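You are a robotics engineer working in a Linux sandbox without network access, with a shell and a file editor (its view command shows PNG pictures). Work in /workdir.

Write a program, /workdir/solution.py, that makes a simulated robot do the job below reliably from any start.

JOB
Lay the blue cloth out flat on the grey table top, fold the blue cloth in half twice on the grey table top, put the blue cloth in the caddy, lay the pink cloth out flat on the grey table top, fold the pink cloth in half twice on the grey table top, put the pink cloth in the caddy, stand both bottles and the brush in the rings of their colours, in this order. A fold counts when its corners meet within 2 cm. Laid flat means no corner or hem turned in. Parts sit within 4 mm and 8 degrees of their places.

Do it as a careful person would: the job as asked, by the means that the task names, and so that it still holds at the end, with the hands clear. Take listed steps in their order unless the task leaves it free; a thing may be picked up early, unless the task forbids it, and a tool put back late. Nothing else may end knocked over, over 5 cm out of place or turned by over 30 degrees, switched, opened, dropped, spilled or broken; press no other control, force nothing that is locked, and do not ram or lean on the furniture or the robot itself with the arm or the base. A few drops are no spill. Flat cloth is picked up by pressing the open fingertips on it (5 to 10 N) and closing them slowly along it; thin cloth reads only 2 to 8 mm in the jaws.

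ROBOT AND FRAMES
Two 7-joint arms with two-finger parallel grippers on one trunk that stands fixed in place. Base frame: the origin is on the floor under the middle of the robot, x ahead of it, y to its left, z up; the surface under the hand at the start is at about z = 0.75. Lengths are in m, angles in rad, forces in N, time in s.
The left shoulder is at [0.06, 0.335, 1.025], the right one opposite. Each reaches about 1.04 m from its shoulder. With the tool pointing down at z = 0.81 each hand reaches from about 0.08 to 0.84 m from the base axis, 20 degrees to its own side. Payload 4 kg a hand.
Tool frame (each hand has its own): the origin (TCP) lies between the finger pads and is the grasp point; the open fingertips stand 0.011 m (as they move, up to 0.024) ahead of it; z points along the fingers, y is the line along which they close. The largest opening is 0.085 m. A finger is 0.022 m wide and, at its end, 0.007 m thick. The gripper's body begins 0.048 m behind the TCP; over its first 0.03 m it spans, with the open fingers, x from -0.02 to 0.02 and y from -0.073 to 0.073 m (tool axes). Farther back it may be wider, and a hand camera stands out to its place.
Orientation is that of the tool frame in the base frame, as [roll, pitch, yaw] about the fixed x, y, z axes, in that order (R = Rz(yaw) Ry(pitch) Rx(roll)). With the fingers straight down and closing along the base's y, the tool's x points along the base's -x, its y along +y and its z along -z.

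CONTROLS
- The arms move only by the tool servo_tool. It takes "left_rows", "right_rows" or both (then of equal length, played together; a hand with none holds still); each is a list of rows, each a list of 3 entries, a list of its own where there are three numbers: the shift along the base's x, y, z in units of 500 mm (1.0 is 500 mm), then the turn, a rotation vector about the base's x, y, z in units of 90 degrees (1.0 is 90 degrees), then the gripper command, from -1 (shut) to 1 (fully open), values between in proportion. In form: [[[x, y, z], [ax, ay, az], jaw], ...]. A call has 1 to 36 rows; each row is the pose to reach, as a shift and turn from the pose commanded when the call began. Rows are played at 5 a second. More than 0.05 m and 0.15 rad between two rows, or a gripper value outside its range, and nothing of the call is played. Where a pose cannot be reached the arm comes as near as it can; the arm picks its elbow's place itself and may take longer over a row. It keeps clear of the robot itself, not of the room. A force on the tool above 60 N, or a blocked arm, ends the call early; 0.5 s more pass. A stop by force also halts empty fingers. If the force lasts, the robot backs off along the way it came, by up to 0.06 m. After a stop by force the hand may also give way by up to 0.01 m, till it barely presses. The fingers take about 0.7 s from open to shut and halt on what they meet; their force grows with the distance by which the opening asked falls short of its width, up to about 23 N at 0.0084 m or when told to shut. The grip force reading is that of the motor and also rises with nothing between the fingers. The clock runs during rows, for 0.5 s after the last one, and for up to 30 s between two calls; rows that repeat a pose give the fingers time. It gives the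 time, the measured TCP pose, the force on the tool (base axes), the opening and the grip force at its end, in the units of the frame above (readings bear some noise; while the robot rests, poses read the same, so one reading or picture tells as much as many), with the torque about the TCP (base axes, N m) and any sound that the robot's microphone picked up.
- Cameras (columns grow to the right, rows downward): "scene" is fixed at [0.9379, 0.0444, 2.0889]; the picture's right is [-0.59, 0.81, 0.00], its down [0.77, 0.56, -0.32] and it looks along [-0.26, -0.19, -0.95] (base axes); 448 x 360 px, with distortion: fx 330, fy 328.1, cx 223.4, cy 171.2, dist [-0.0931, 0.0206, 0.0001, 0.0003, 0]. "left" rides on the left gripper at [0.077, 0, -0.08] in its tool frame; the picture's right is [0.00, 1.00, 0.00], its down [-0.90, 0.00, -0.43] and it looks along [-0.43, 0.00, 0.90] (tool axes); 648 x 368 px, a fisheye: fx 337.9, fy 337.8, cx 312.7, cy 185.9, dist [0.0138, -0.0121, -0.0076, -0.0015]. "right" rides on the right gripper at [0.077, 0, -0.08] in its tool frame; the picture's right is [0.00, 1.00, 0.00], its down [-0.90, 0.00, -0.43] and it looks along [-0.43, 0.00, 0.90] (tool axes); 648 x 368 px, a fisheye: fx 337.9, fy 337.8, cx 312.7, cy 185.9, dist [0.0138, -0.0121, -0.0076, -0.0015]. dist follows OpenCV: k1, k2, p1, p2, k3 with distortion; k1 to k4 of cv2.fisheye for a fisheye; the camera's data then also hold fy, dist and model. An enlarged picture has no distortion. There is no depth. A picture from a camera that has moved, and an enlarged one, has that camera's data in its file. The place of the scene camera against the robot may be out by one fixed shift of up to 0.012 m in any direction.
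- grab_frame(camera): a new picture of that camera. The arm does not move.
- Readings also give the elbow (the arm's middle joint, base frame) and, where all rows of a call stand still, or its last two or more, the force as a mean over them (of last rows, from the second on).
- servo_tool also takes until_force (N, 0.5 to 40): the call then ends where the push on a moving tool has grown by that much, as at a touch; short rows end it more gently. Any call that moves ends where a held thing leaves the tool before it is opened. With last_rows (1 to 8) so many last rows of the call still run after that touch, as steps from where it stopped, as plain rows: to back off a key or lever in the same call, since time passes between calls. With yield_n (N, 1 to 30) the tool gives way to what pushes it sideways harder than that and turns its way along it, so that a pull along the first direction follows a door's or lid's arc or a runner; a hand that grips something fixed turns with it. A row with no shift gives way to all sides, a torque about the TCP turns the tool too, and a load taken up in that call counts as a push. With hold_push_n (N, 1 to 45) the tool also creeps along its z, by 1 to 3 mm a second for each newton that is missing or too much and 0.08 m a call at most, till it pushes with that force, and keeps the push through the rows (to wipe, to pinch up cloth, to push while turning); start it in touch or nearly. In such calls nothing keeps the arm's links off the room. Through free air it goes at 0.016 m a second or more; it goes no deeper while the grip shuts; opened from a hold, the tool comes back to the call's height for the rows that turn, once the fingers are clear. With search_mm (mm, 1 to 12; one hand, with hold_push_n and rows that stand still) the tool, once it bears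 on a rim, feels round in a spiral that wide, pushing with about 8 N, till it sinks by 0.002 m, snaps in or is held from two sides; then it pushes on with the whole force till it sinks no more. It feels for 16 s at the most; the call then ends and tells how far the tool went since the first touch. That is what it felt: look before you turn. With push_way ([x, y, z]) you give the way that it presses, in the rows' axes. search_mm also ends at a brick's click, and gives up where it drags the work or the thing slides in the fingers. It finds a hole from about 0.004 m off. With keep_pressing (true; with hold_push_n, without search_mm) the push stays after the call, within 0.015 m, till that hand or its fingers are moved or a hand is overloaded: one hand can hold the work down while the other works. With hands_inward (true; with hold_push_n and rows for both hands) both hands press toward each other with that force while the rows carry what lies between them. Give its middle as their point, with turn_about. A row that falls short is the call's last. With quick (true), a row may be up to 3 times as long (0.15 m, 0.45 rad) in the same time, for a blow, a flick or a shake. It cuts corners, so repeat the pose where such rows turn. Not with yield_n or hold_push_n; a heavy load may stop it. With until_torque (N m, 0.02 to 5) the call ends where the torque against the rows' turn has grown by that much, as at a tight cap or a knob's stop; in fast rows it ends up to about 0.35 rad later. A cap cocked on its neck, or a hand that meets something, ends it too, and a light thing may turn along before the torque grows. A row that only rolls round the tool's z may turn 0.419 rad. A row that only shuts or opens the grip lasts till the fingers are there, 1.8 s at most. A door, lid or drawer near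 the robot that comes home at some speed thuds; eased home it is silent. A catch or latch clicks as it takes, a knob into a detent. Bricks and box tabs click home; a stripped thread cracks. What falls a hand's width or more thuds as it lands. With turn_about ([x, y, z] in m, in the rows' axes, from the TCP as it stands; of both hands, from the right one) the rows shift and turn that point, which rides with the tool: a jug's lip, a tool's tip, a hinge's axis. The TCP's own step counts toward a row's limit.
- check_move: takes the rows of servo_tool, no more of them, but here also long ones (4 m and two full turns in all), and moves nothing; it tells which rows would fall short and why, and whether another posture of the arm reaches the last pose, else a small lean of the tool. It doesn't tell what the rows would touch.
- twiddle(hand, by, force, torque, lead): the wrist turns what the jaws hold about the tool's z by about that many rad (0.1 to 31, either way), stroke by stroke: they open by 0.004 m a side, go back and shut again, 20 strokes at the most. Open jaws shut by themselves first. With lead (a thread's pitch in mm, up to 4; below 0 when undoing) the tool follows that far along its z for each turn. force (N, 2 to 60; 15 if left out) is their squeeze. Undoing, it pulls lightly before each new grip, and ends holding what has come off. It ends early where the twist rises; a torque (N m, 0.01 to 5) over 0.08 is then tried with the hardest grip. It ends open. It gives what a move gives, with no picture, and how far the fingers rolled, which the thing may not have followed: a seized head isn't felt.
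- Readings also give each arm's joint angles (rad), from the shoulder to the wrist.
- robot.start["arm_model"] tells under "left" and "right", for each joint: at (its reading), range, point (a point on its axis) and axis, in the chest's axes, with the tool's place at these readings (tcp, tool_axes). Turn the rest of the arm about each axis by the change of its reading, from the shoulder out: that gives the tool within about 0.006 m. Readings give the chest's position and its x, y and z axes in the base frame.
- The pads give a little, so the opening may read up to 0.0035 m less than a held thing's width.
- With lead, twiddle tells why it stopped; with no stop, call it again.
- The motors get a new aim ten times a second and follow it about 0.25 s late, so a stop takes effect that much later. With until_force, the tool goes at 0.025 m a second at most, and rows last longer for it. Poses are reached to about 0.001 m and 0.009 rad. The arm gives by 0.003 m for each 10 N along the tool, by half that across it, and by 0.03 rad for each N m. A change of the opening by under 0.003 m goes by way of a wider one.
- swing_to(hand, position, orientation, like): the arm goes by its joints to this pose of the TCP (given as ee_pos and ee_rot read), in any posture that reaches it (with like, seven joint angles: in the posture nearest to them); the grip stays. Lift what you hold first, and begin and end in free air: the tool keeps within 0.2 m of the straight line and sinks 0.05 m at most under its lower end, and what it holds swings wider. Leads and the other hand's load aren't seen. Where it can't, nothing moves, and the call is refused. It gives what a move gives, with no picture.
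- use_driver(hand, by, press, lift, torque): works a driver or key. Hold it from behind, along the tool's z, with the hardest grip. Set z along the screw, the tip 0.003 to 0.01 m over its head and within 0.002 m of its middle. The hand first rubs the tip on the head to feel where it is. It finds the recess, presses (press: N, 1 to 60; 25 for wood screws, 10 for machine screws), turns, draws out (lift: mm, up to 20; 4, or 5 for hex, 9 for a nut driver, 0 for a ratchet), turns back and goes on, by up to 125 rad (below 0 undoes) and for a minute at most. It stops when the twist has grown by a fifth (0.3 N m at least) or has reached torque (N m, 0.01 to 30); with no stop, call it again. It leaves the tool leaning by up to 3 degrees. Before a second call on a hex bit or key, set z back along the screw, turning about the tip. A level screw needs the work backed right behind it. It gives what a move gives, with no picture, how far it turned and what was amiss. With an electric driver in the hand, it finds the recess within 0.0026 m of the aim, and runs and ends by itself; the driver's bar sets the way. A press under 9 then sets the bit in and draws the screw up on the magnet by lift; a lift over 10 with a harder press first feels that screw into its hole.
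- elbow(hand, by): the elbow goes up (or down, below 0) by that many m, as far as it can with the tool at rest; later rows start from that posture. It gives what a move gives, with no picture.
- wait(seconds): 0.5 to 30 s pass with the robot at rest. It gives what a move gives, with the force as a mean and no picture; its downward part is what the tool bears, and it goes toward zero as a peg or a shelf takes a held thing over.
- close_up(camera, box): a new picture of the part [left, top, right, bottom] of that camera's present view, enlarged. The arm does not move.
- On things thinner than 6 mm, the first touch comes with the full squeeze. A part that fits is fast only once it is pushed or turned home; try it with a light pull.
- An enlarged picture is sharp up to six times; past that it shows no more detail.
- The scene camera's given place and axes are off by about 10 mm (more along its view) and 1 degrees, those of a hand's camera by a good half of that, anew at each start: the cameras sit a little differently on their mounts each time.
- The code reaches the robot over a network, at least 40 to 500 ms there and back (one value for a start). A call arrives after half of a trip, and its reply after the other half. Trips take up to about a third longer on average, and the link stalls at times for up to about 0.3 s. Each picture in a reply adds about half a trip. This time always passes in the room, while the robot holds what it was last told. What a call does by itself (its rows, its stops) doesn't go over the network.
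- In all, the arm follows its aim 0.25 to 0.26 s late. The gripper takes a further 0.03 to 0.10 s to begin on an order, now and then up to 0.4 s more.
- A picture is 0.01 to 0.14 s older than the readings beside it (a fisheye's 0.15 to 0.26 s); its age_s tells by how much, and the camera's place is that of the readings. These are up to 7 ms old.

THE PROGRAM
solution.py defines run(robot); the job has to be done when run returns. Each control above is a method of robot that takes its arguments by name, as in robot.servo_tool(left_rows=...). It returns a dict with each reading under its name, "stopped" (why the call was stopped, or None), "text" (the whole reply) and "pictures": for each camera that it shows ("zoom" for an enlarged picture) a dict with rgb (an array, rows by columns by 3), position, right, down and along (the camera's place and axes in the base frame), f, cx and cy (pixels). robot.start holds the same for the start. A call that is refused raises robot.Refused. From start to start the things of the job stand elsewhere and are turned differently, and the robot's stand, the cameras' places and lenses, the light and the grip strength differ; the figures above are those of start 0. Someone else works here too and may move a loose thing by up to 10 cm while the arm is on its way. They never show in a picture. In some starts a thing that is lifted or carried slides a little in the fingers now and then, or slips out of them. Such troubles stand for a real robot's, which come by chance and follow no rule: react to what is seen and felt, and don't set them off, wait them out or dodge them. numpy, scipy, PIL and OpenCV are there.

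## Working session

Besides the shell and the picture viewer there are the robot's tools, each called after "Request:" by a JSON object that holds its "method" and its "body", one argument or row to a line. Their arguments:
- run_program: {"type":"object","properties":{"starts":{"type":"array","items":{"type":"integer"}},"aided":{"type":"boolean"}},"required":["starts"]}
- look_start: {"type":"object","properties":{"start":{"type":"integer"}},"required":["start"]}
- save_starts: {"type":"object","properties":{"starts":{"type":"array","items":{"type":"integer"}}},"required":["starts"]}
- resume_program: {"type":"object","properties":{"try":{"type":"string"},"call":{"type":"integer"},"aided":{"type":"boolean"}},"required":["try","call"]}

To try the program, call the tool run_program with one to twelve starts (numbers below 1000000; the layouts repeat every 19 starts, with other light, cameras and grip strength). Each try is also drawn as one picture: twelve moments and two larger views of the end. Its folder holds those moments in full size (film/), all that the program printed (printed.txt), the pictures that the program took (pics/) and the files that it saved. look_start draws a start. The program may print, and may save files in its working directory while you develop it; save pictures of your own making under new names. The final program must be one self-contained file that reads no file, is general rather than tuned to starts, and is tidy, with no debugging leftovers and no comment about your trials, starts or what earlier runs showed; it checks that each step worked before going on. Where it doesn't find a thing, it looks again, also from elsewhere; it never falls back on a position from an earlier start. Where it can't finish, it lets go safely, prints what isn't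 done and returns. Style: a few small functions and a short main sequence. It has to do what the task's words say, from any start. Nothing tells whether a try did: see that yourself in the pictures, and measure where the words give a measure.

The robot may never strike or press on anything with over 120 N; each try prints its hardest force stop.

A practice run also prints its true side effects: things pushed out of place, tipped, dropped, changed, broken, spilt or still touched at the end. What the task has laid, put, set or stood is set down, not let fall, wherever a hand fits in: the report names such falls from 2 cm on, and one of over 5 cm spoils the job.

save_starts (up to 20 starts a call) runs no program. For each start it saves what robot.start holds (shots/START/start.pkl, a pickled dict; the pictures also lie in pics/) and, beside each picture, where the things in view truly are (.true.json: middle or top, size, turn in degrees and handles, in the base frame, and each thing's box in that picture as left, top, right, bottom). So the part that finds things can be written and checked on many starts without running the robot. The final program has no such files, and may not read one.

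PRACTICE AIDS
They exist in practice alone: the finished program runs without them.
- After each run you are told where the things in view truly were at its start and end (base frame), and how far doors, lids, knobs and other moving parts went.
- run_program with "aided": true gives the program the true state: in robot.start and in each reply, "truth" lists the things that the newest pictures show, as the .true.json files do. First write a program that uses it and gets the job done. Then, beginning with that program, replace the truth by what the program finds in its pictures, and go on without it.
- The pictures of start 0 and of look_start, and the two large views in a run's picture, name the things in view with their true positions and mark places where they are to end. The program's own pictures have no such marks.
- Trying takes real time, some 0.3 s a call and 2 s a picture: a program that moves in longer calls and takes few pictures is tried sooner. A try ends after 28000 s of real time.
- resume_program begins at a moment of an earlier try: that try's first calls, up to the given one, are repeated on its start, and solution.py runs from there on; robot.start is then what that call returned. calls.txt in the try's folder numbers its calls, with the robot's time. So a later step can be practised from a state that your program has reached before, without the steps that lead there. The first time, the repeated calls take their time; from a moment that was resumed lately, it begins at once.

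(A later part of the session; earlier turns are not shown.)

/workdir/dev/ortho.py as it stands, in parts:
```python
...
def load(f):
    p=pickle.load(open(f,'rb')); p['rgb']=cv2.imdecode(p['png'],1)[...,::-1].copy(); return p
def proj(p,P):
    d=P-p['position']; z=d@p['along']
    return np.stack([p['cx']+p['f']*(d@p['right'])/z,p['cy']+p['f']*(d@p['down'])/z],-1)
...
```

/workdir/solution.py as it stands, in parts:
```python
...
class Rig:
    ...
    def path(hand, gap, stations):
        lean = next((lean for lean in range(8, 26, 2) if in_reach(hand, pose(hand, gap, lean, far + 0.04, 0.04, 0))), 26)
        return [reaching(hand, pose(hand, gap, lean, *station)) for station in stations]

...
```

```bash
cd /workdir; cat dev/c_cloth.py
```

```text
# ---------------------------------------------------------------- seeing cloth

CLOTH = 0.26  # side of a cloth
STEP = 0.002  # spacing of the points of an outline
NEAR, FAR, RIGHT = [3, 0], [2, 1], [0, 1]  # the sides of a box, the left hand's corner first


def area(outline):
    return cv2.contourArea(outline.astype(np.float32))


def middle(outline):
    return (outline.min(axis=0) + outline.max(axis=0)) / 2


def depth_in(outline, xy):
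    return cv2.pointPolygonTest(outline.astype(np.float32), (float(xy[0]), float(xy[1])), True)


def cloth_outline(pic, colour, height=0.003):
    """The cloth's outline on the table, anticlockwise, and whether all of it is in the picture."""
    mask = cv2.morphologyEx(colour_mask(pic, colour), cv2.MORPH_CLOSE, np.ones((3, 3)))
    blobs = cv2.findContours(mask, cv2.RETR_EXTERNAL, cv2.CHAIN_APPROX_NONE)[0]
    if not blobs:
        return None, False
    pixels = max(blobs, key=cv2.contourArea)[:, 0]
    points = on_plane(pic, gaussian_filter1d(pixels.astype(float), 1.0, axis=0, mode="wrap"), height)
    if area(points) < 0.003:
        return None, False
    run = np.r_[0, np.cumsum(norm(np.diff(points, axis=0)))]
    outline = np.array([np.interp(np.arange(0, run[-1], STEP), run, c) for c in points.T]).T
    return outline, pixels.min() > 0 and (pixels < np.array(mask.shape[::-1]) - 1).all()


def locate_cloth(rig, colour):
    """Roughly where the cloth lies, by the scene camera or else by looking about with the hands."""
    travel(rig, {})
    for pic in itertools.chain([rig.picture("scene")], outlooks(rig, (0.55, rig.between + 0.25))):
        outline, _ = cloth_outline(pic, colour, 0.015)
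        if outline is not None:
            return middle(outline)
    raise Unfinished(f"the {colour} cloth is not to be seen")


def see_cloth(rig, colour, xy, hand="right"):
    """The outline of the cloth, which is expected near xy."""
    for _ in range(4):
        outline, whole = cloth_outline(view(rig, hand, xy, **(LEFT_VIEW if hand == "left" else {})), colour)
        if whole and norm(middle(outline) - xy) < 0.08:
            return outline
        xy = locate_cloth(rig, colour) if outline is None else middle(outline)
    raise Unfinished(f"there is no clear view of the {colour} cloth")


def tips(outline):
    """The outline's tips: the index, the likeness to a corner (0 to 1) and the way into the cloth."""
    def angles(reach):
        back, ahead = (np.roll(outline, k, axis=0) - outline for k in (reach, -reach))
        return (bearing(back.T) - bearing(ahead.T)) % 360
    fine, plain, broad = angles(4), angles(9), angles(22)
    found = np.flatnonzero((plain == minimum_filter1d(plain, 17, mode="wrap")) & (plain < 145))
    unlike = (np.maximum(0, fine - 105) / 35) ** 2 + ((plain - 88) / 40) ** 2 + ((broad - 88) / 35) ** 2
    into = unit(gaussian_filter1d(outline, 10, axis=0, mode="wrap") - outline)
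    return [(i, 1 / (1 + unlike[i]), into[i]) for i in found]


def fit_box(outline):
    """Corners of the four straight sides that fit the outline: near right, far right, far left, near left."""
    centre, size, angle = cv2.minAreaRect(outline.astype(np.float32))
    ways = [heading(nearest(angle, 0, 90) + turn) for turn in (180, 270, 0, 90)]
    lines = []
    for way in ways:
        out, along = (outline - centre) @ way, (outline - centre) @ across(way)
        side = (out > 0) & (np.abs(along) < 0.8 * np.abs(along).max())
        if side.sum() < 2:
            side = out > 0
        dx, dy, x, y = cv2.fitLine(outline[side].astype(np.float32) * 1000, cv2.DIST_L1, 0, 0.01, 0.001).ravel()
        lines.append(np.cross([x / 1000, y / 1000, 1], [dx, dy, 0]))
    meets = np.cross(lines, np.roll(lines, -1, axis=0))
    return meets[:, :2] / (meets[:, 2:] + 1e-12)


def box_faults(outline, box):
    """The length of each side, the gap at each corner, and the outline's largest stray from the box."""
    sides = norm(box - np.roll(box, -1, axis=0))
    gaps = np.array([norm(outline - corner).min() for corner in box])
    return sides, gaps, max(abs(depth_in(box, point)) for point in outline)


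def bluntness(outline, way):
    """How much the outline's tip in that direction falls short of a square corner."""
    offsets = outline - outline[np.argmax(outline @ way)]
    back, aside = -offsets @ way, offsets @ across(way)
    flanks = [(back > 0.008) & (back < 0.022) & (sign * aside > 0) for sign in (1, -1)]
    return np.mean([np.mean((np.abs(aside) - back)[flank]) for flank in flanks if flank.any()])


# ---------------------------------------------------------------- handling cloth

FLAP = 0.021  # an edge swept in over this width stands up between the fingers without doubling over
ROOM = 0.16  # from the middle of the cloth's place to where the fingers would come too near the caddy
PINCH = 0.05  # opening with which a pinch begins
SHUTTING = np.array([1, 1, *np.linspace(1, 0, 8), 0])


def holders(rig):
    """The hands that are shut on cloth."""
    return [hand for hand in HANDS if rig.pose[hand][6] == 0 and rig.width(hand) > 0.0008]


def leaning(xy, yaw, back, lean, opening=0.0):
    """Fingertips on the table at xy, the wrist leaning toward `back`."""
    return make_pose(xy, 0.011 * abs(np.sin(np.radians(lean))), yaw, -lean * back, opening)


def grip_pose(hand, xy, back, leans):
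    """A pinch at xy that closes across `back`, with the first of the leans that the arm reaches."""
    yaw = handy(hand, xy, bearing(back))
    poses = [leaning(xy, yaw, heading(nearest(yaw, bearing(back), 180)), lean, PINCH) for lean in leans]
    return next((pose for pose in poses if FOLDED_ARM < stretch(hand, pose) < ARM_LENGTH), None)


def pinch_spot(outline, tip, way):
    """Where to pinch near a tip, closing across `way`, so that the inner finger stands on cloth."""
    offsets = np.arange(-0.07, 0.071, STEP)
    for inset in (0.018, 0.024, 0.03, 0.036, 0.042):
        on = [s for s in offsets if depth_in(outline, tip + inset * way + s * across(way)) > 0]
        if len(on) * STEP > 0.038:
            break
    if not on:
        return tip + 0.02 * unit(middle(outline) - tip)
    offset = on[0] + 0.009 if abs(on[0]) < abs(on[-1]) else on[-1] - 0.009
    return tip + inset * way + offset * across(way)


def pair_poses(rig, outline, pair):
    """Pinches at a pair of tips, the wrists leaning apart, or None if the hands cannot."""
    way = unit(pair[0] - pair[1])
    spots = [pinch_spot(outline, tip, -SIDE[hand] * way) for hand, tip in zip(HANDS, pair)]
    gap = norm(spots[0] - spots[1])
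    leans = [*np.arange(np.interp(gap, (0.09, 0.16), (12, 4)), 32, 4), *([0, -6, -12] if gap > 0.19 else [])]
    poses = {hand: grip_pose(hand, xy, SIDE[hand] * way, leans) for hand, xy in zip(HANDS, spots)}
    feasible = way[1] > 0.55 and spots[1][1] > rig.between - ROOM and all(pose is not None for pose in poses.values())
    return poses if feasible else None


def drawn_back(opening):
    """How far open fingertips stand behind shut ones."""
    return 0.013 * (max(0, opening - 0.015) / 0.07) ** 2


def gather(rig, paths, shift=(0, 0)):
    """Presses the open fingertips down and shuts them along these poses; gives the hands that then hold cloth."""
    paths = {h: [changed(pose, rise=0.002 - drawn_back(pose[6])) for pose in path] for h, path in paths.items()}
    rig.move({h: path[:1] for h, path in paths.items()}, speed=0.05)
    rig.move({h: [changed(pose, rise=rig.pose[h][2] - path[0][2]) for pose in path] for h, path in paths.items()},
             hold_push_n=9)
    rig.move({h: [changed(rig.pose[h], shift, 0.02)] for h in paths}, speed=0.1)
    return holders(rig)


def approach(rig, poses):
    """Brings hands just above these poses, by way of their rest if they must; tells whether they got there."""
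    goals = {hand: changed(pose, rise=0.03) for hand, pose in poses.items()}
    return travel(rig, goals) or (travel(rig, {}) and travel(rig, goals))


def pinch(rig, poses):
    if not approach(rig, poses):
        return []
    return gather(rig, {h: [changed(pose, opening=opening) for opening in PINCH * SHUTTING] for h, pose in poses.items()})


def withdraw(rig, hand):
    """Takes an empty hand away from the other one, which stays."""
    away = unit((rig.pose[hand] - rig.pose[OTHER[hand]])[:2])
    rig.move({hand: [reaching(hand, changed(rig.pose[hand], 0.06 * away, 0.06, opening=PINCH)),
                     changed(rest_pose(rig, hand), (0, 0.08 * SIDE[hand]))]}, **BRISK)


def let_go(rig, hands, way, opening=0.035, stroke=0.045, sink=0.0):
    """Opens away from the cloth and strokes the held hem out along `way` with the inner finger."""
    stations = ((0, 0), (0, 0), (stroke, -sink), (stroke, -sink), (stroke, 0.03))
    rig.move({h: [changed(rig.pose[h], (opening / 2 + shift) * way, rise, opening=opening) for shift, rise in stations]
              for h in hands}, speed=0.07)


def trail(rig, hand, start, end):
    """Lets the cloth hang from one hand, then draws it out on the table from start to end."""
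    way, yaw = unit(end - start), handy(hand, end, bearing(end - start) + 90)
    up = changed(rig.pose[hand], 0.25 * (start - rig.pose[hand][:2]), 0.22)
    top = make_pose(start, 0.37, yaw, 25 * outward(hand, start))
    if rig.move({hand: [reaching(hand, up), reaching(hand, top)]}, spin=12, quick=True):
        rig.move({hand: [reaching(hand, make_pose(end - 0.03 * way, 0.036, yaw)),
                         reaching(hand, make_pose(end, 0.009, yaw))]}, speed=0.18)
    let_go(rig, [hand], way)


def lay_down(rig, place):
    """Draws the cloth out at its place if a hand still holds it."""
    for hand in holders(rig)[:1]:
        withdraw(rig, OTHER[hand])
        trail(rig, hand, place + [0, 0.03 - 0.14 * SIDE[hand]], place + [0, 0.03 + 0.12 * SIDE[hand]])


def spread(rig, place, front):
    """Lifts the cloth with both hands, pulls it taut and draws it onto the table over the front edge."""
    top, far = (place[0] - 0.06, CLOTH + 0.03, 0), place[0] + CLOTH / 2

    def pose(hand, gap, lean, x, height, tip):
        y = place[1] + max(0, gap - 0.22) / 2 + SIDE[hand] * gap / 2
        return make_pose((x, y), height, 270 * SIDE[hand], (tip, -lean * SIDE[hand]))

    def path(hand, gap, stations):
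        lean = next((lean for lean in range(8, 26, 2) if in_reach(hand, pose(hand, gap, lean, far + 0.04, 0.04, 0))), 26)
        return [reaching(hand, pose(hand, gap, lean, *station)) for station in stations]

    def move(gap, *stations, **options):
        return rig.move({hand: path(hand, gap, stations) for hand in HANDS}, **options)

    def apart():
        return norm(rig.pose["left"][:2] - rig.pose["right"][:2])
    if move(apart(), (top[0], 0.22, 0), top):
        if apart() < 0.16:
            rig.wait(0.5)
        move(1.36 * CLOTH, top, speed=0.025, until_force=3)
    if len(holders(rig)) == 2 and move(apart() - 0.006, (front - 0.05, 0.27, -15), (front - 0.05, 0.18, -20),
                                       (far - 0.07, 0.026, 0), (far - 0.025, 0.006, 0), speed=0.15):
        let_go(rig, HANDS, X[:2])


def best_single(rig, outline, hand, dice):
    """A pinch for one hand across the likeliest corner within its reach."""
    centre = middle(outline)
    ranked = sorted(tips(outline), key=lambda tip: -tip[1] - 3 * norm(outline[tip[0]] - centre) - dice())
    for xy, way in [(outline[i] + 0.03 * into, into) for i, _, into in ranked if outline[i, 1] > rig.between - ROOM] + [(centre, outward(hand, centre))]:
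        pose = grip_pose(hand, xy, -way if way @ outward(hand, xy) > 0 else way, range(0, 25, 4))
        if pose is not None:
            return {hand: pose}
    return None


def likely_pairs(outline, last, dice):
    """Pairs of tips, the left one first, by their likelihood of being neighbouring corners other than those held last."""
    choices, found = [], sorted(tips(outline), key=lambda tip: -outline[tip[0], 1])
    for (i, first, _), (j, second, _) in itertools.combinations(found, 2):
        gap, abreast = norm(outline[i] - outline[j]), unit(outline[i] - outline[j])[1]
        if gap > 0.14:
            straight = gap / (STEP * min((j - i) % len(outline), (i - j) % len(outline)))
            again = sum(norm(last - outline[k]).min() < 0.06 for k in (i, j)) if len(last) else 0
            choices.append((first + second + 2 * straight + 1 / (1 + ((gap - 0.25) / 0.05) ** 2)
                            + 0.25 * abreast - (0, 0.2, 1.5)[again] + dice(), outline[[i, j]]))
    return [pair for _, pair in sorted(choices, key=lambda choice: -choice[0])]


def fetch(rig, colour, start, end):
    """Takes the cloth from where it lies and draws it out from start to end."""
    random = np.random.default_rng(0)
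    xy = locate_cloth(rig, colour)
    hand = "left" if xy[1] > rig.between - ROOM else "right"
    for attempt in range(6):
        outline = see_cloth(rig, colour, xy, hand)
        xy, poses = middle(outline), best_single(rig, outline, hand, lambda: random.normal(0, 0.2 * attempt))
        if poses and pinch(rig, poses):
            return trail(rig, hand, *(start, end)[::SIDE[hand]])
    raise Unfinished(f"the {colour} cloth could not be picked up")
```

```bash
cd /workdir; cat dev/e_parts.py dev/f_stand.py dev/debug.py; cat dev/b.sh dev/pick.py dev/res.py dev/sub.py
```

```text
# ---------------------------------------------------------------- seeing bottles, brush and rings

# A profile runs from the foot up: height and radius in mm, and whether the piece below is coloured.
# `grip` is the height at which the fingertips take the part, `ring` the place of its ring on the caddy.
Part = namedtuple("Part", "name colour radius grip ring profile")
PARTS = (Part("polish bottle", "red", 0.015, 0.046, (0.0755, -0.114),
              ((2, 15, 1), (31, 15, 1), (54, 15, 0), (61, 15, 1), (71, 9, 1), (90, 8.5, 1))),
         Part("spray bottle", "teal", 0.019, 0.056, (0.1385, -0.118),
              ((2, 19, 1), (43, 19, 1), (74, 19, 0), (80, 19, 1), (92, 10, 1), (106, 9, 1), (121, 6.5, 0))),
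         Part("brush", "yellow", 0.013, 0.046, (0.0185, -0.112), ((2, 13, 1), (58, 13, 1), (68, 13, 0), (96, 16, 0))))
RIM, RING_RIM, FLOOR = 0.04, 0.032, 0.004  # heights on the caddy and its rings


def on_caddy(caddy, offset):
    return caddy[:2] + offset[0] * heading(caddy[2]) + offset[1] * heading(caddy[2] + 90)


def ring_profile(part):
    return [(height, 1000 * part.radius + 4, 1) for height in (2, 1000 * RING_RIM)]


def silhouette(pic, profile, spot):
    """Where a thing shows its colour if it stands at (x, y), or lies with its foot there and its top toward an angle."""
    axis, rest = (Z, 0) if len(spot) == 2 else (np.r_[heading(spot[2]), 0], profile[0][1] / 1000)
    side = unit(np.cross(axis, Z if rest else X))
    circle = heading(np.arange(0, 360, 15)).T @ [side, np.cross(axis, side)]
    rims = np.array([at(spot, rest) + (height * axis + radius * circle) / 1000 for height, radius, _ in profile])
    image, pixels = np.zeros(pic["rgb"].shape[:2], np.uint8), (16 * pixels_of(pic, rims)).astype(np.int32)
    for i in np.argsort(-norm((rims[1:] + rims[:-1]).mean(axis=1) / 2 - pic["position"])):
        cv2.fillConvexPoly(image, cv2.convexHull(np.vstack(pixels[i:i + 2])), profile[i + 1][2], shift=4)
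    return image


def sightings(pic, colour, profile, lying=False, skip=np.inf):
    """Spots where a thing of that colour and profile may be, each with its fit (1 at best), the best first."""
    mask, found = colour_mask(pic, colour), []
    _, labels, stats, centres = cv2.connectedComponentsWithStats(mask)
    gain, areas = cv2.GaussianBlur(mask.astype(np.float32), (0, 0), 2), stats[:, cv2.CC_STAT_AREA]
    likely = (areas > 80) & (norm(on_plane(pic, np.nan_to_num(centres), RIM / 2) - skip) > 0.025)
    for blob in [i for i in np.argsort(-areas) if i and likely[i]][:4]:
        for along, angle in itertools.product((0.02, 0.075), range(0, 360, 60) if lying else [0]):
            xy = on_plane(pic, centres[blob], 0.02 if lying else along)[0]
            spot = np.r_[xy - along * heading(angle), angle] if lying else xy
            simplex = spot + np.array([[-0.003, -0.003, -8], [0.006, 0, 0], [0, 0.006, 0], [0, 0, 16]])[:len(spot) + 1, :len(spot)]
            spot = minimize(lambda s: -cv2.mean(gain, silhouette(pic, profile, s))[0], spot, method="Nelder-Mead",
                            options=dict(initial_simplex=simplex, maxfev=30 * len(spot))).x
            covered = labels[silhouette(pic, profile, spot) > 0]
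            found.append((np.sum(covered > 0) / (np.sum(covered == 0) + areas[np.unique(covered[covered > 0])].sum() + 60), spot))
    return sorted(found, key=lambda sighting: -sighting[0])


def caddy_in(pic):
    """The caddy's middle and turn, by its three empty rings, or None."""
    offsets, fits = np.array([part.ring for part in PARTS]), [(0.008, None)]
    rings = [[xy for fit, xy in sightings(pic, part.colour, ring_profile(part)) if fit > 0.3] for part in PARTS]
    for spots in map(np.array, itertools.product(*rings)):
        turn = bearing(spots[1] - spots[2]) - bearing(offsets[1] - offsets[2])
        centres = np.array([on_caddy(np.r_[xy, turn], -offset) for xy, offset in zip(spots, offsets)])
        fits.append((norm(centres - centres.mean(axis=0)).max(), np.r_[centres.mean(axis=0), turn]))
    return min(fits, key=lambda fit: fit[0])[1]


def ring_in(pic, part):
    return next((xy for fit, xy in sightings(pic, part.colour, ring_profile(part)) if fit > 0.7), None)


def part_in(pic, part, ring):
    """The spot where the part stands or lies, away from its ring, or None."""
    found = [(0.55, None)]
    for lying in (False, True):
        if max(fit for fit, _ in found) < 0.75:
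            found += sightings(pic, part.colour, part.profile, lying, ring)
    spot = max(found, key=lambda sighting: sighting[0])[1]
    return toward_bristles(pic, spot) if part.name == "brush" and np.size(spot) == 3 else spot


def toward_bristles(pic, spot):
    """The spot of the lying brush, with its dark end as the top."""
    ends = np.array([at(spot[:2] + along * heading(spot[2]), 0.015) for along in (0.082, -0.022)])
    top, foot = (cv2.getRectSubPix(pic["rgb"], (9, 9), tuple(pixel)).mean() for pixel in pixels_of(pic, ends))
    return spot if top < foot else np.r_[spot[:2] + 0.06 * heading(spot[2]), spot[2] + 180]


def seated_in(pic, part, ring):
    profile = ring_profile(part) + [(height + 1000 * FLOOR, *rest) for height, *rest in part.profile[1:]]
    log("NOTE seated", fmt([(fit, 1000 * (xy - ring)) for fit, xy in sightings(pic, part.colour, profile)[:1]]))
    return any(fit > 0.55 and norm(xy - ring) < 0.012 for fit, xy in sightings(pic, part.colour, profile))


# ---------------------------------------------------------------- standing the parts in their rings

LEAN = 18  # of the hand that holds a part, for a longer reach
CLEAR = 0.135  # a height above every part


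def find_caddy(rig, xy):
    """The caddy's middle and turn: found round xy, then measured from above its rings."""
    for pic in outlooks(rig, xy):
        rough = caddy_in(pic)
        caddy = None if rough is None else caddy_in(view(rig, "right", on_caddy(rough, PARTS[0].ring)))
        if caddy is not None:
            return caddy
    raise Unfinished("the caddy is not to be seen")


def survey(rig, part, caddy):
    """Looks about till the part and its ring are found; gives the caddy and the spots of all parts."""
    spots, ring = {other: on_caddy(caddy, other.ring) for other in PARTS[:PARTS.index(part)]}, None
    for pic in outlooks(rig, on_caddy(caddy, (0, -0.13))):
        ring = ring_in(pic, part) if ring is None else ring
        if ring is not None:
            caddy = caddy + [*(ring - on_caddy(caddy, part.ring)), 0]
            seen = {other: part_in(pic, other, on_caddy(caddy, other.ring)) for other in PARTS if other not in spots}
            spots.update({other: spot for other, spot in seen.items() if spot is not None})
        if len(spots) == len(PARTS):
            break
    if part not in spots:
        raise Unfinished(f"the {part.name} or its ring is not to be seen")
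    return caddy, spots


def holding(xy, height, yaw, opening=0.0, lean=LEAN):
    """The leaning hand, its pads round an upright axis at xy and its fingertips at that height."""
    return make_pose(xy - 0.013 * np.sin(np.radians(lean)) * heading(yaw), height, yaw, -lean * heading(yaw), opening)


def free_yaw(xy, others):
    """The yaw within reach at which the open hand keeps farthest from the other parts."""
    def merit(yaw):
        room = [max(abs((spot[:2] - xy) @ heading(yaw + 90)) - 0.07, abs((spot[:2] - xy) @ heading(yaw) - 0.02) - 0.025)
                for spot in others.values()]
        return in_reach("right", holding(xy, CLEAR, yaw)), min([0.045, *room]), -abs(yaw + 180)
    return max(range(-270, -89, 10), key=merit)


def hurdle(rig, xy, others):
    """The height of the tallest thing on the right hand's way to xy."""
    line = np.linspace(rig.pose["right"][:2], xy, 50)
    return max([RIM] + [part.profile[-1][0] / 1000 for part, spot in others.items() if norm(line - spot[:2]).min() < 0.048])


def carry(rig, part, xy, yaw, others):
    """Takes the held part to above xy, just high enough to pass over what is in the way."""
    goal = holding(xy, part.grip + hurdle(rig, xy, others) + 0.012, yaw)
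    stations = (changed(rig.pose["right"], rise=max(0, goal[2] - rig.pose["right"][2])), goal)
    if holds_part(rig, part):
        rig.move({"right": [reaching("right", pose) for pose in stations]}, speed=0.1)
    return holds_part(rig, part)


def set_down(rig, part, xy, yaw, floor):
    """Lowers the held part at xy; tells how far above that floor it ends."""
    rig.move({"right": [holding(xy, part.grip + RIM + 0.008, yaw)]}, speed=0.06)
    return lower(rig, holding(xy, part.grip + floor - 0.002, yaw))


def glance(rig):
    rig.wait(0.5)
    return rig.picture("right", WIDE)


def holds_part(rig, part):
    return abs(rig.width("right") - 2 * part.radius) < 0.009


def lower(rig, pose):
    """Brings the right hand slowly down to a pose or a touch; tells how far above the pose it ends."""
    rig.move({"right": [pose]}, speed=0.025, until_force=3)
    return rig.measured("right")[0][2] - pose[2]


def grasp(rig, part, pose):
    """Comes down on the part from above and shuts the fingers on it; tells whether they hold it."""
    pose = changed(pose, opening=2 * part.radius + 0.024)
    if travel(rig, {"right": changed(pose, rise=TABLE + CLEAR - pose[2])}, CLEAR) and lower(rig, pose) < 0.008:
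        rig.move({"right": [changed(rig.pose["right"], opening=share * pose[6]) for share in (0.85, 0.7, 0.55, 0.4, 0, 0)]})
    log("WIDTHS", [rig.width("right")])
    return holds_part(rig, part)


def release(rig, part):
    """Opens the fingers gently and draws them back, along their length if they lean far."""
    pose = changed(rig.pose["right"], opening=2 * part.radius + 0.02)
    back = np.r_[behind(pose, 0.05 * (norm(pose[4:6]) > 40)), pose[3:]]
    stations = [pose, pose, back, reaching("right", changed(back, rise=max(0.01, TABLE + CLEAR - back[2])))]
    rig.move({"right": [changed(pose, opening=2 * part.radius)] * int(holds_part(rig, part)) + stations}, speed=0.1)


def pick_part(rig, part, xy, yaw, ring):
    """Checks from close by that the part still stands at xy, and takes it."""
    aside = heading(yaw + 90) * np.sign(-outward("right", xy) @ heading(yaw + 90))
    travel(rig, {"right": reaching("right", holding(xy + 0.07 * aside + 0.02 * heading(yaw), CLEAR, yaw))}, CLEAR)
    spot = part_in(glance(rig), part, ring)
    return spot is not None and len(spot) == 2 and norm(spot - xy) < 0.015 and grasp(rig, part, holding(spot, part.grip, yaw))


def seat_part(rig, part, caddy, others):
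    """Looks at the ring and lowers the held part into it; gives the ring's place if it went in."""
    yaw, ring = nearest(caddy[2], -180, 180), None
    lookouts = [on_caddy(caddy, np.add(part.ring, offset)) for offset in ((-0.025, -0.06), (-0.1, -0.06), (0.02, -0.07))]
    for xy in sorted(lookouts, key=lambda xy: hurdle(rig, xy, others)):
        if ring is None and carry(rig, part, xy, yaw, others):
            ring = ring_in(glance(rig), part)
    if ring is None or not carry(rig, part, ring, yaw, others):
        return None
    short = set_down(rig, part, ring, yaw, FLOOR)
    log("NOTE short %.1f" % (1000 * short))
    for _ in range(2):
        if short > 0.012 and holds_part(rig, part):
            rig.move({"right": [rig.pose["right"]] * 3}, hold_push_n=6, search_mm=5, push_way=[0, 0, -1])
            short = lower(rig, changed(rig.pose["right"], rise=TABLE + part.grip + FLOOR - 0.002 - rig.pose["right"][2]))
            log("NOTE search %.1f" % (1000 * short))
    return ring if short < 0.012 and holds_part(rig, part) else None


def raise_part(rig, part, spot, xy):
    """Lays a fallen part down at xy, takes it again at a slant and swings it upright."""
    yaw = bearing(outward("right", xy)) - 90
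    take = reaching("right", make_pose(spot[:2] + (part.grip + 0.005) * heading(spot[2]), 0.007, nearest(spot[2], -180, 180)))
    turn = nearest(take[3] + yaw - spot[2], yaw - 90) - take[3]
    lay = make_pose(xy, 0.007, take[3] + turn, norm(take[4:6]) * heading(bearing(take[4:6]) + turn))
    if grasp(rig, part, take) and rig.move({"right": [reaching("right", changed(p, rise=CLEAR)) for p in (take, lay)]}, 0.1):
        rig.move({"right": [changed(lay, rise=0.02)]}, speed=0.1)
        lower(rig, lay)
        slanted, upright = holding(xy, 0.01, yaw, lean=45), holding(xy, part.grip - 0.012, yaw, lean=-45)
        loose = [changed(pose, opening=2 * part.radius + 0.012) for pose in (lay, lay, lay, slanted)]
        rig.move({"right": [*loose, slanted, slanted, slanted]})
        if rig.move({"right": [changed(slanted, rise=0.04), changed(upright, rise=0.03)]}, speed=0.1):
            lower(rig, upright)
    release(rig, part)


def stand_part(rig, part, caddy):
    """Stands a part in its ring; gives the caddy as last seen."""
    for _ in range(10):
        caddy, others = survey(rig, part, caddy)
        spot = others.pop(part)
        if len(spot) == 3:
            raise_part(rig, part, spot, on_caddy(caddy, (-0.09, 0.24)))
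            continue
        yaw = free_yaw(spot, others)
        held = pick_part(rig, part, spot, yaw, on_caddy(caddy, part.ring))
        ring = seat_part(rig, part, caddy, others) if held else None
        if ring is None and carry(rig, part, spot, yaw, others):
            set_down(rig, part, spot, yaw, 0)
        release(rig, part)
        if ring is not None and seated_in(view(rig, "right", ring, 0.34, 90, (0, 20)), part, ring):
            return caddy
    raise Unfinished(f"the {part.name} is not in its ring")


# ---- practice only
import time, pickle, sys
LOG = open("log.txt", "w")
KEPT = []
def log(*a):
    print(*a, file=LOG, flush=True)
def truth(name, things=None):
    return next((t for t in (things or KEPT[-1]["truth"] or []) if t["name"] == name), None)
def dump():
    pickle.dump(KEPT[-1], open("k%03d.pkl" % (len(KEPT) - 1), "wb"))
def fmt(v):
    if isinstance(v, Rig): return ""
    if isinstance(v, Part): return v.colour
    if isinstance(v, np.ndarray): return str(np.round(v, 4).tolist()) if v.size < 13 else "arr"
    if isinstance(v, dict): return "pic" if "rgb" in v else "{" + ", ".join(f"{fmt(k)}: {fmt(x)}" for k, x in v.items()) + "}"
    if isinstance(v, (list, tuple)): return "(" + ", ".join(map(fmt, v)) + ")"
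    if isinstance(v, float): return "%.4f" % v
    return "" if callable(v) else str(v)
class Spy:
    def __init__(self, robot):
        self.r, self.start, self.Refused, self.n, self.t0 = robot, robot.start, robot.Refused, 0, time.time()
    def __getattr__(self, name):
        def call(**k):
            r = getattr(self.r, name)(**k); self.n += 1; self.last = r
            if name in ("swing_to", "elbow"): log("  SWING", k)
            for line in r["text"].split("\n"):
                if "sound" in line or "heard" in line or "thud" in line: log("  SOUND", line)
            return r
        return call
_move, _picture = Rig.move, Rig.picture
def move(self, paths, *a, **k):
    ok = _move(self, paths, *a, **k)
    for h, p in paths.items():
        log("   #%d t=%.0f w%.0f" % (self.robot.n, self.reply["time"], time.time() - self.robot.t0), sys._getframe(1).f_code.co_name, h, "%.3f %.3f %.3f %.0f %.0f %.0f %.3f" % tuple(p[-1]), "miss %.0f" % (1000 * self.miss(h, p[-1])), "w", self.width(h), "F", self.reply[h + "_wrist_force"], "q", *np.round(self.reply[h + "_joint angles"], 1), "elb %.2f" % self.reply[h + "_elbow"][1], "" if ok else "NOTOK", (self.reply["stopped"] or "")[8:80])
    if not ok and "until_force" not in k: log("     TEXT", " | ".join(l for l in self.reply["text"].split("\n") if not l.startswith(("left_", "right_", "chest", "time")))[:500])
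    return ok
def picture(self, camera, box=None):
    pic = _picture(self, camera, box)
    if KEPT: KEPT[-1] = None
    KEPT.append({**{k: v for k, v in pic.items() if k != "rgb"}, "camera": camera, "truth": self.robot.last.get("truth"), "png": cv2.imencode(".jpg", pic["rgb"][..., ::-1], [cv2.IMWRITE_JPEG_QUALITY, 97, cv2.IMWRITE_JPEG_SAMPLING_FACTOR, cv2.IMWRITE_JPEG_SAMPLING_FACTOR_444])[1], "call": self.robot.n, "by": [sys._getframe(i).f_code.co_name for i in (1, 2, 3)]})
    log("   #%d pic" % self.robot.n, len(KEPT) - 1, camera); dump()
    return pic
Rig.move, Rig.picture = move, picture
def trace(name, after=None):
    f = globals().get(name)
    if f is None: return
    def g(*a, **k):
        r = f(*a, **k)
        log(name, fmt(a), "->", fmt(r))
        if after: after(a, r)
        return r
    globals()[name] = g
def after_see(a, r):
    t = truth(a[1] + " cloth") or {}
    KEPT[-1].update(centre=middle(r), colour=a[1]); dump()
    log("SEEN k%03d #%d t=%.0f %s cover %.2f" % (len(KEPT) - 1, a[0].robot.n, a[0].reply["time"], a[1], area(r) / 0.26 ** 2), [np.round(np.array(v) * 1000).astype(int).tolist() for v in box_faults(r, fit_box(r))], t.get("own_corners"), t.get("lies_open"), t.get("top_z"))
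def after_pinch(a, r):
    log("WIDTHS", [a[0].width(h) for h in a[1]])
    if KEPT: KEPT[-1].setdefault("marks", []).extend(p[-1][:2] for p in a[1].values()); KEPT[-1]["note"] = " ".join("%s%.1f" % (h[0], 1000 * a[0].width(h)) for h in a[1]); dump()
trace("see_cloth", after_see); trace("gather", after_pinch); trace("calibrate", lambda a, r: log("MOUNT", fmt(a[0].mount)))
for _n in ("spread", "locate_cloth", "part_in", "ring_in", "caddy_in", "pick_part", "seat_part", "raise_part"): trace(_n)
_run = run
def run(robot):
    try: _run(Spy(robot))
    except Exception:
        import traceback; log("NOTE CRASH", traceback.format_exc().split("\n")[-2]); log(traceback.format_exc())
def peek(rig):
    rig.picture("scene")
    log("NOTE peek #%d" % rig.robot.n, [(t.get("own_corners")) for t in KEPT[-1]["truth"] or [] if t["name"] == COLOUR + " cloth"], [np.round(rig.measured(h)[0], 3).tolist() for h in HANDS])
    for h in (): cv2.imwrite("p%03d%s.png" % (rig.robot.n, h[0]), rig.robot.close_up(camera=h, box=[193, 128, 433, 368])["pictures"]["zoom"]["rgb"][..., ::-1])
def snap(rig, h):
    cv2.imwrite("p%03d%s.png" % (rig.robot.n, h[0]), rig.robot.close_up(camera=h, box=[193, 100, 433, 340])["pictures"]["zoom"]["rgb"][..., ::-1])
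def watch(rig, xy, height=0.13):
    rig.move({"left": [reaching("left", make_pose(np.add(xy, (0, 0.2)), height, 270, (0, -45), OPEN))]}, **BRISK)
def side(rig):
    m = rig.robot.close_up(camera="left", box=[213, 130, 413, 330])["pictures"]["zoom"]["rgb"][::-1, ::-1, ::-1]
    cv2.imwrite("p%03ds.png" % rig.robot.n, m)
    log("NOTE peek #%d" % rig.robot.n, [(t.get("own_corners")) for t in rig.robot.last.get("truth") or [] if t["name"] == COLOUR + " cloth"], np.round(rig.measured("right")[0], 3).tolist())
def snap(rig, h):
    cv2.imwrite("p%03d%s.png" % (rig.robot.n, h[0]), rig.robot.close_up(camera=h, box=[193, 100, 433, 340])["pictures"]["zoom"]["rgb"][..., ::-1])
    log("NOTE peek #%d" % (rig.robot.n - 1), [(t.get("own_corners")) for t in rig.robot.last.get("truth") or [] if t["name"] == COLOUR + " cloth"], np.round(rig.measured(h)[0], 3).tolist())
python3 /workdir/dev/brief.py $1 | sed 's/#[0-9]*:/:/g; s/ (j[^)]*)//g; s/ (c[lr][^)]*)//g; s/ S[lr]//g; s/{[0-9]* z[0-9]*}//g; s/(square)/SQ/g; s/(twirl \([-0-9]*\))/T\1/g; s/(stroke \(.\))/s\1/g; s/ w[0-9.]*,[0-9.]*//g; s/(ears \([^)]*\))/e[\1]/g; s/variant /v/; s/\/[0-9]*}/}/g'
import sys; sys.path.insert(0,'/workdir/dev')
from ortho import *
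cols,n,span,r=int(sys.argv[1]),int(sys.argv[2]),float(sys.argv[3]),sys.argv[4]; ims=[]
for f in sys.argv[5:]:
    s,ks=f.split(':')
    for k in ks.split(','):
        if k[0]=='p': m=cv2.resize(cv2.imread(glob.glob(f'/workdir/runs/{r}_start{s}/p{int(k[1:]):03d}*.png')[0]),(n,n),interpolation=cv2.INTER_AREA); t=''
        else: p=load(f'/workdir/runs/{r}_start{s}/k{int(k):03d}.pkl'); m=ortho(p,n,span); t=p.get('note','')
        m=cv2.convertScaleAbs(m,alpha=min(2,135/m.mean())); cv2.putText(m,f'{s}:{k} {t}',(n//4,12),0,0.42,(0,90,0),1); ims.append(m)
ims+=[ims[0]*0]*(-len(ims)%cols)
cv2.imwrite('/workdir/pics/m.png',np.vstack([np.hstack(ims[i:i+cols]) for i in range(0,len(ims),cols)]))
# usage: res.py run_dir colour -> writes dev/y.py with begin()
import sys,re
L=open(f'/workdir/runs/{sys.argv[1]}/log.txt').read()
b=re.search(r'^BEGIN (\[.*?\]) (\[.*?\]) (\S+)',L,re.M); m=re.findall(r'^MOUNT (.*)',L,re.M)[-1].replace('right','"right"')
open('/workdir/dev/y.py','w').write(f'''
def begin(robot):
    global COLOUR
    COLOUR = "{sys.argv[2]}"
    rig = Rig(robot); rig.mount = {{h: np.array(m) for h, m in {m}.items()}}; rig.between = {b[2]}[1]
    return rig, COLOUR, np.array({b[2]}), {b[3]}, np.array({b[1]})
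''')
def sub(f, *pairs):
    f='/workdir/dev/'+f; s=open(f).read()
    for a,b in pairs:
        assert a in s, (f,a)
        s=s.replace(a,b)
    open(f,'w').write(s)
def redo(f, name, text):
    import re
    f='/workdir/dev/'+f; s=open(f).read()
    m=re.search(r'^def %s\(.*?(?=^\S|\Z)' % name, s[0:], re.S|re.M)
    i=s.index('\ndef %s(' % name)+1
    m=re.search(r'\n\n\n(?=\S)', s[i:]); j=i+m.start() if m else len(s)-1
    s=s[:i]+text.strip('\n')+s[j:] if text.strip() else s[:i-3]+s[j:]
    open(f,'w').write(s)
```

```bash
cd /workdir; cat dev/ortho.py dev/raw.py dev/land.py dev/crn.py; ls runs | tail -14
```

```text
import sys,glob,pickle,cv2,numpy as np,os
def load(f):
    p=pickle.load(open(f,'rb')); p['rgb']=cv2.imdecode(p['png'],1)[...,::-1].copy(); return p
def proj(p,P):
    d=P-p['position']; z=d@p['along']
    return np.stack([p['cx']+p['f']*(d@p['right'])/z,p['cy']+p['f']*(d@p['down'])/z],-1)
def ortho(p,n=360,span=0.5):
    h,w=p['rgb'].shape[:2]
    d=p['along']+p['right']*(w/2-p['cx'])/p['f']+p['down']*(h*0.45-p['cy'])/p['f']
    c=p['position']+d*(0.752-p['position'][2])/d[2]
    if 'centre' in p: c=p['centre']
    g=(np.arange(n)-n/2)*span/n
    P=np.stack(np.broadcast_arrays(c[0]-g[:,None],c[1]-g[None,:],0.752),-1)
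    m=cv2.remap(cv2.GaussianBlur(p['rgb'][...,::-1],(0,0),0.6),proj(p,P).astype(np.float32),None,cv2.INTER_LINEAR)
    px=lambda q:(int(round((c[1]-q[1])*n/span+n/2)),int(round((c[0]-q[0])*n/span+n/2)))
    for t in p.get('truth') or []:
        for i,q in enumerate(t.get('own_corners',[])):
            cv2.circle(m,px(q),3,(0,255,255),1); cv2.putText(m,str(i),px(q),0,0.4,(0,255,255),1)
    for q in p.get('marks',[]):
        cv2.drawMarker(m,px(q),(0,255,0),cv2.MARKER_CROSS,9)
    return m
if __name__=='__main__':
    cols,n=int(sys.argv[1]),int(sys.argv[2]); ims=[]
    for f in sys.argv[3:]:
        m=ortho(load(f),n); cv2.putText(m,f.split('start')[-1][:-4],(3,12),0,0.45,(0,255,0),1); ims.append(m)
    ims+=[ims[0]*0]*(-len(ims)%cols)
    cv2.imwrite('/workdir/pics/m.png',np.vstack([np.hstack(ims[i:i+cols]) for i in range(0,len(ims),cols)]))
import sys; sys.path.insert(0,'/workdir/dev')
from ortho import *
# raw.py cols width by dirs/files
cols,w,by=int(sys.argv[1]),int(sys.argv[2]),sys.argv[3]; ims=[]
for d in sys.argv[4:]:
    for f in sorted(glob.glob(d+'/k*.pkl')) if os.path.isdir(d) else [d]:
        p=load(f)
        if os.path.isdir(d) and by not in p['by']: continue
        m=p['rgb'][...,::-1]; s=w/m.shape[1]; m=cv2.resize(m,(w,int(m.shape[0]*s)),interpolation=cv2.INTER_AREA)
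        cv2.putText(m,f.split('start')[-1][:-4],(3,12),0,0.42,(0,255,0),1); ims.append(m)
h=max(m.shape[0] for m in ims); ims=[np.pad(m,((0,h-m.shape[0]),(0,0),(0,0))) for m in ims]
ims+=[ims[0]*0]*(-len(ims)%cols)
cv2.imwrite('/workdir/pics/m.png',np.vstack([np.hstack(ims[i:i+cols]) for i in range(0,len(ims),cols)]))
import sys,re,glob,numpy as np
P=r'\[\[[^\[\]]*\], \[[^\[\]]*\], \[[^\[\]]*\], \[[^\[\]]*\]\]'
R={}; f=lambda v:','.join('%.0f'%x for x in v).replace('-0','0'); O=[]
for n in sys.argv[1:]:
  for d in sorted(glob.glob(f'/workdir/runs/{n}*')):
    pk=None;tip={};seen={};v='0'
    for l in open(d+'/log.txt'):
        w=l.split()
        if 'NOTE variant' in l: v=w[2]
        if l.startswith('WIDTHS'): W=[round(1000*x,1) for x in eval(l[7:])]
        if len(w)>8 and w[3]=='carry_edge': tip[w[4]]=np.array(list(map(float,w[5:8])))*1000
        if l.startswith('CORNER'): seen[w[1]]=np.array(eval(l[l.index('['):]))*1000
        m=re.findall(P,l) if l.startswith(('SEEN','NOTE peek')) else None
        c=np.array(eval(m[-1]))*1000 if m else None
        if l.startswith('NOTE peek'): pk=c
        if l.startswith('SEEN'):
            if pk is not None and c is not None and seen and prev is not None:
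                kind='F1' if float(w[6])>.4 else 'F2'; mv=pk[:,0]-prev[:,0]>70; s_=''
                for h in (('left','right') if kind=='F1' else ('right',)):
                    s=np.array([1,1 if h=='left' else -1,1]); mine=[i for i in range(4) if kind=='F2' or abs(pk[i,1]-tip[h][1])<100]
                    s_+=' |'
                    for i in mine:
                        if mv[i]: s_+=f' c{i} z{prev[i,2]-750:.0f} h{f((pk[i]-tip[h])*s)}>{f((c[i]-[*tip[h][:2],750])*s)}'; R.setdefault(kind+' v'+v,[]).append((c[i]-tip[h])*s)
                        else: s_+=f' see{f(seen[h]-pk[i,:2])}'; R.setdefault(kind+' see '+h,[]).append(seen[h]-pk[i,:2])
                O.append(f'{kind} v{v} {d.split("start")[-1]}:{int(w[1][1:])} {W}{s_}')
            pk=None;tip={};prev=c;seen={}
print('\n'.join(sorted(O)))
for k in sorted(R): print(k,np.median(R[k],0)[:2].round(1),np.std(R[k],0)[:2].round(1),end='; ')
import sys; sys.path.insert(0,'/workdir/dev')
from ortho import *
r=sys.argv[1]; rows=[]; n=130
for f in sys.argv[2:]:
    s,c,a,b=map(int,f.split(':')); ims=[]
    for k in range(a,b+1):
        p=load(f'/workdir/runs/{r}_start{s}/k{k:03d}.pkl')
        if 'centre' not in p: continue
        t=[t for t in p['truth'] if t['name']==p['colour']+' cloth'][0]; q=np.array(t['own_corners'][c]); p['centre']=0.88*q[:2]+0.12*p['centre']
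        m=ortho(p,n,0.08); m=cv2.convertScaleAbs(m,alpha=min(2,135/m.mean())); cv2.putText(m,f'{s}:{k} z{1000*q[2]-750:.0f}',(20,12),0,0.42,(0,90,0),1); ims.append(m)
    rows.append(np.hstack((ims+[ims[0]*0]*13)[:13]))
cv2.imwrite('/workdir/pics/m.png',np.vstack(rows))
072_start14
073_start14
074_start10
074_start12
074_start13
074_start17
074_start18
074_start2
074_start4
074_start5
074_start6
074_start7
074_start8
074_start9
```

```bash
cd /workdir; python3 dev/land.py 074 | head -120
```

```text
F1 v0 13:24 [1.7, 2.5] | see-4,-2 c3 z2 h0,13,13>19,14,2 | see-19,-3 c2 z1 h1,24,7>29,22,5
F1 v0 13:68 [1.8, 1.8] | c1 z12 h1,20,12>17,21,4 see-3,-1 | c0 z4 h-1,23,11>27,21,7 see-6,0
F1 v0 2:31 [1.9, 1.7] | see-15,-6 c3 z0 h0,6,-6>13,7,15 | c0 z-2 h0,19,12>19,19,5 see-5,-6
F1 v0 2:66 [2.1, 1.6] | see-13,-3 c1 z7 h0,15,6>21,13,15 | c2 z0 h0,19,12>18,18,7 see0,-1
F1 v0 5:28 [2.2, 1.7] | c0 z9 h1,23,6>34,17,2 see-1,0 | c1 z5 h1,19,13>17,19,2 see-4,0
F1 v0 5:62 [1.4, 1.5] | see-1,3 c2 z6 h-2,21,-1>13,22,9 | see-4,0 c3 z11 h1,17,12>19,18,2
F1 v1 10:26 [1.6, 1.6] | c0 z-1 h0,16,10>12,17,5 see-3,0 | c1 z-2 h-1,19,14>19,21,2 see-2,0
F1 v1 10:50 [1.8, 1.7] | see-11,-1 c3 z10 h0,17,12>18,22,1 | c0 z0 h0,20,11>21,17,5 see-2,-2
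F1 v1 17:34 [1.8, 1.6] | c2 z0 h0,19,12>16,19,6 see0,-3 | see-4,0 c1 z7 h-3,20,13>13,22,2
F1 v1 17:56 [1.5, 1.5] | see-6,0 c3 z0 h0,5,-2>26,-1,10 | c0 z-1 h-2,16,10>22,22,12 see0,0
F1 v1 8:27 [1.3, 2.1] | see1,0 c3 z14 h1,17,12>19,16,1 | c0 z-7 h0,12,12>32,16,8 see-5,1
F1 v1 8:54 [1.5, 1.4] | see-2,-1 c3 z-4 h-1,11,-1>18,9,13 | see-1,0 c2 z7 h1,20,5>33,13,1
F1 v2 12:26 [1.5, 1.7] | c2 z-6 h-1,21,-5>8,19,18 see-3,0 | see-19,-2 c1 z-4 h-6,27,3>22,27,17
F1 v2 12:46 [2.2, 1.8] | c0 z-2 h0,23,10>14,21,5 see-2,-1 | c1 z-1 h-3,20,12>15,24,7 see-2,-2
F1 v2 18:26 [2.0, 1.4] | see-6,0 c3 z3 h1,26,15>15,28,2 | c0 z9 h6,27,11>16,28,3 see-4,-1
F1 v2 18:49 [1.8, 1.5] | c2 z0 h-5,29,10>13,29,10 see-3,0 | see-18,-1 c1 z-3 h-1,15,7>25,14,10
F1 v2 9:24 [1.6, 1.7] | c0 z1 h4,31,11>16,31,1 see-2,-2 | c1 z5 h-1,22,17>17,26,2 see-2,1
F1 v2 9:46 [1.7, 1.7] | c0 z-3 h1,23,12>16,24,3 see-2,0 | see-11,2 c3 z-7 h-7,25,3>18,27,15
F1 v3 4:31 [1.6, 1.6] | c1 z-7 h0,23,8>36,20,15 see-32,-7 | c0 z-2 h-2,28,11>16,25,6 see2,-3
F1 v3 4:58 [1.7, 1.5] | c2 z2 h1,26,11>13,26,1 see-4,1 | see-17,2 c1 z5 h8,20,22>37,21,6
F1 v3 6:35 [1.7, 1.7] | see0,0 c2 z-2 h-1,24,13>16,24,4 | see-8,2 c3 z7 h13,17,10>24,22,3
F1 v3 6:56 [1.3, 1.6] | see-7,-1 c2 z-1 h1,18,14>24,17,3 | see-3,0 c3 z2 h1,25,14>20,25,2
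F1 v3 7:26 [1.7, 1.6] | c0 z4 h0,15,-11>5,15,20 see-3,-2 | c1 z-7 h-2,25,1>25,24,17 see-18,-2
F1 v3 7:50 [1.8, 1.6] | see-15,-3 c3 z-4 h-3,15,-10>14,17,17 | see0,-1 c2 z4 h-1,23,14>15,26,13
F2 v0 13:28 [2.1, 2.0] | see-3,-1 c1 z1 h-1,14,-1>9,17,11 c2 z2 h-1,22,8>26,23,3 see3,-3
F2 v0 13:72 [2.2, 1.8] | c0 z2 h3,19,12>29,19,8 see-5,-1 see-5,2 c3 z-6 h2,15,11>21,14,15
F2 v0 2:35 [2.7, 2.1] | c0 z3 h-1,17,9>31,21,12 c1 z5 h-2,23,8>25,24,13 see-4,-1 see5,-16
F2 v0 2:70 [2.1, 2.1] | see-4,2 see-6,-4 c2 z7 h0,19,15>35,19,6 c3 z6 h0,21,7>24,20,10
F2 v0 5:34 [1.9, 1.9] | see-11,-3 c1 z1 h0,14,-4>22,12,13 c2 z-8 h-36,-1,-18>-37,-1,3 see-4,1
F2 v0 5:66 [2.6, 2.1] | c0 z-3 h-1,23,10>27,23,16 see4,11 see-3,7 c3 z0 h0,22,11>28,22,15
F2 v1 10:30 [2.4, 2.2] | see-4,-7 c1 z0 h-1,19,9>30,24,3 c2 z-2 h-1,15,11>27,21,7 see-3,0
F2 v1 10:54 [2.2, 2.0] | c0 z4 h-6,20,10>24,34,4 c1 z-3 h-7,19,7>18,30,9 see7,12 see-2,6
F2 v1 17:38 [1.6, 2.5] | c0 z-6 h-1,17,8>22,20,5 c1 z-2 h-1,17,15>32,17,6 see-7,0 see-6,1
F2 v1 17:60 [1.9, 1.9] | c0 z12 h-2,19,11>43,18,1 c1 z2 h-3,9,6>35,10,13 see-5,-10 see8,-8
F2 v1 8:31 [2.6, 1.7] | c0 z8 h0,21,9>29,22,7 c1 z4 h0,14,11>22,16,8 see-1,-6 see-2,-4
F2 v1 8:58 [1.9, 2.4] | see1,3 c1 z-3 h-1,4,9>31,4,11 c2 z1 h-5,27,1>30,22,20 see7,-4
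F2 v2 12:30 [1.9, 2.2] | c0 z1 h-2,21,7>25,21,18 c1 z18 h0,-2,6>28,2,3 see-3,-3 see-8,-4
F2 v2 12:51 [2.5, 2.0] | see4,-2 c1 z4 h0,15,17>29,21,6 c2 z1 h-8,22,5>11,26,8 see-2,-1
F2 v2 18:30 [1.8, 2.0] | c0 z1 h-2,17,12>27,19,4 c1 z-5 h-3,19,11>23,21,6 see-2,-1 see-7,-7
F2 v2 18:53 [2.0, 2.5] | c0 z-2 h0,20,10>24,21,14 c1 z10 h2,9,-2>19,8,8 see-6,-2 see2,3
F2 v2 9:28 [1.7, 2.1] | see-6,-6 c1 z2 h0,21,12>44,22,1 c2 z0 h-1,22,11>38,24,4 see-2,0
F2 v2 9:50 [2.1, 2.1] | see-1,2 see3,4 c2 z2 h0,17,4>19,19,17 c3 z15 h12,-1,-10>19,5,3
F2 v3 4:35 [1.8, 2.0] | c0 z5 h1,21,9>26,23,6 see-4,-6 see-5,0 c3 z4 h1,20,7>20,24,7
F2 v3 4:62 [2.1, 2.5] | c0 z-2 h2,22,9>23,19,5 c1 z0 h3,21,11>29,18,3 see-2,-1 see5,4
F2 v3 6:39 [1.9, 2.0] | c0 z1 h-2,23,11>21,26,4 see3,3 see-2,2 c3 z2 h-1,14,17>28,21,7
F2 v3 6:60 [1.8, 2.0] | c0 z1 h0,22,9>30,23,9 see-4,2 see-1,4 c3 z2 h1,21,9>60,12,5
F2 v3 7:30 [2.1, 1.9] | see3,8 c1 z18 h-2,19,13>27,22,6 c2 z0 h-2,17,-3>10,19,12 see-4,3
F2 v3 7:54 [1.8, 2.4] | see-2,4 c1 z0 h-1,13,-3>13,9,14 c2 z10 h0,21,10>29,20,10 see4,3
F1 see left [-3.1 -0.6] [7.  2.2]; F1 see right [-3.9 -0.3] [6.5 1.9]; F1 v0 [19.  18.5] [6.1 4.2]; F1 v1 [19. 17.] [6.4 6.4]; F1 v2 [16.  26.5] [4.1 4.6]; F1 v3 [18. 23.] [9.  3.7]; F2 see right [-2.3 -0.3] [4.3 5.1]; F2 v0 [25.5 19.5] [18.2  6.6]; F2 v1 [29.5 20.5] [6.4 7.7]; F2 v2 [24.5 21. ] [8.5 7.5]; F2 v3 [26.5 20.5] [11.9  4.7]; 
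```

```bash
cd /workdir; cat > dev/cb.py <<'E'
import sys; sys.path.insert(0,'/workdir/dev'); sys.path.insert(0,'/workdir')
from ortho import *
import os; os.chdir('/tmp')
import solution as S
r=sys.argv[1]; ims=[]
for f in sys.argv[2:]:
    s,ks=f.split(':')
    for k in ks.split(','):
        p=load(f'/workdir/runs/{r}_start{s}/k{int(k):03d}.pkl'); m=p['rgb'][...,::-1].copy()
        m=cv2.convertScaleAbs(m,alpha=min(2,135/m.mean()))
        for t in p['truth']:
            for i,q in enumerate(t.get('own_corners',[])):
                u=proj(p,np.array(q)).astype(int)
                if abs(u).max()<3000: cv2.circle(m,tuple(map(int,u)),6,(0,255,255),2); cv2.putText(m,str(i),tuple(map(int,u)),0,0.8,(0,255,255),2)
        cv2.putText(m,f'{s}:{k} {p["camera"]} {p["by"][0]}',(10,30),0,1,(0,255,0),2)
        ims.append(cv2.resize(m,(480,370),interpolation=cv2.INTER_AREA))
ims+=[ims[0]*0]*(-len(ims)%3)
cv2.imwrite('/workdir/pics/m.png',np.vstack([np.hstack(ims[i:i+3]) for i in range(0,len(ims),3)]))
E
python3 dev/cb.py 074 13:22,23 4:29,30 12:24,25 18:47,48 10:48
```

```text
(no output)
```

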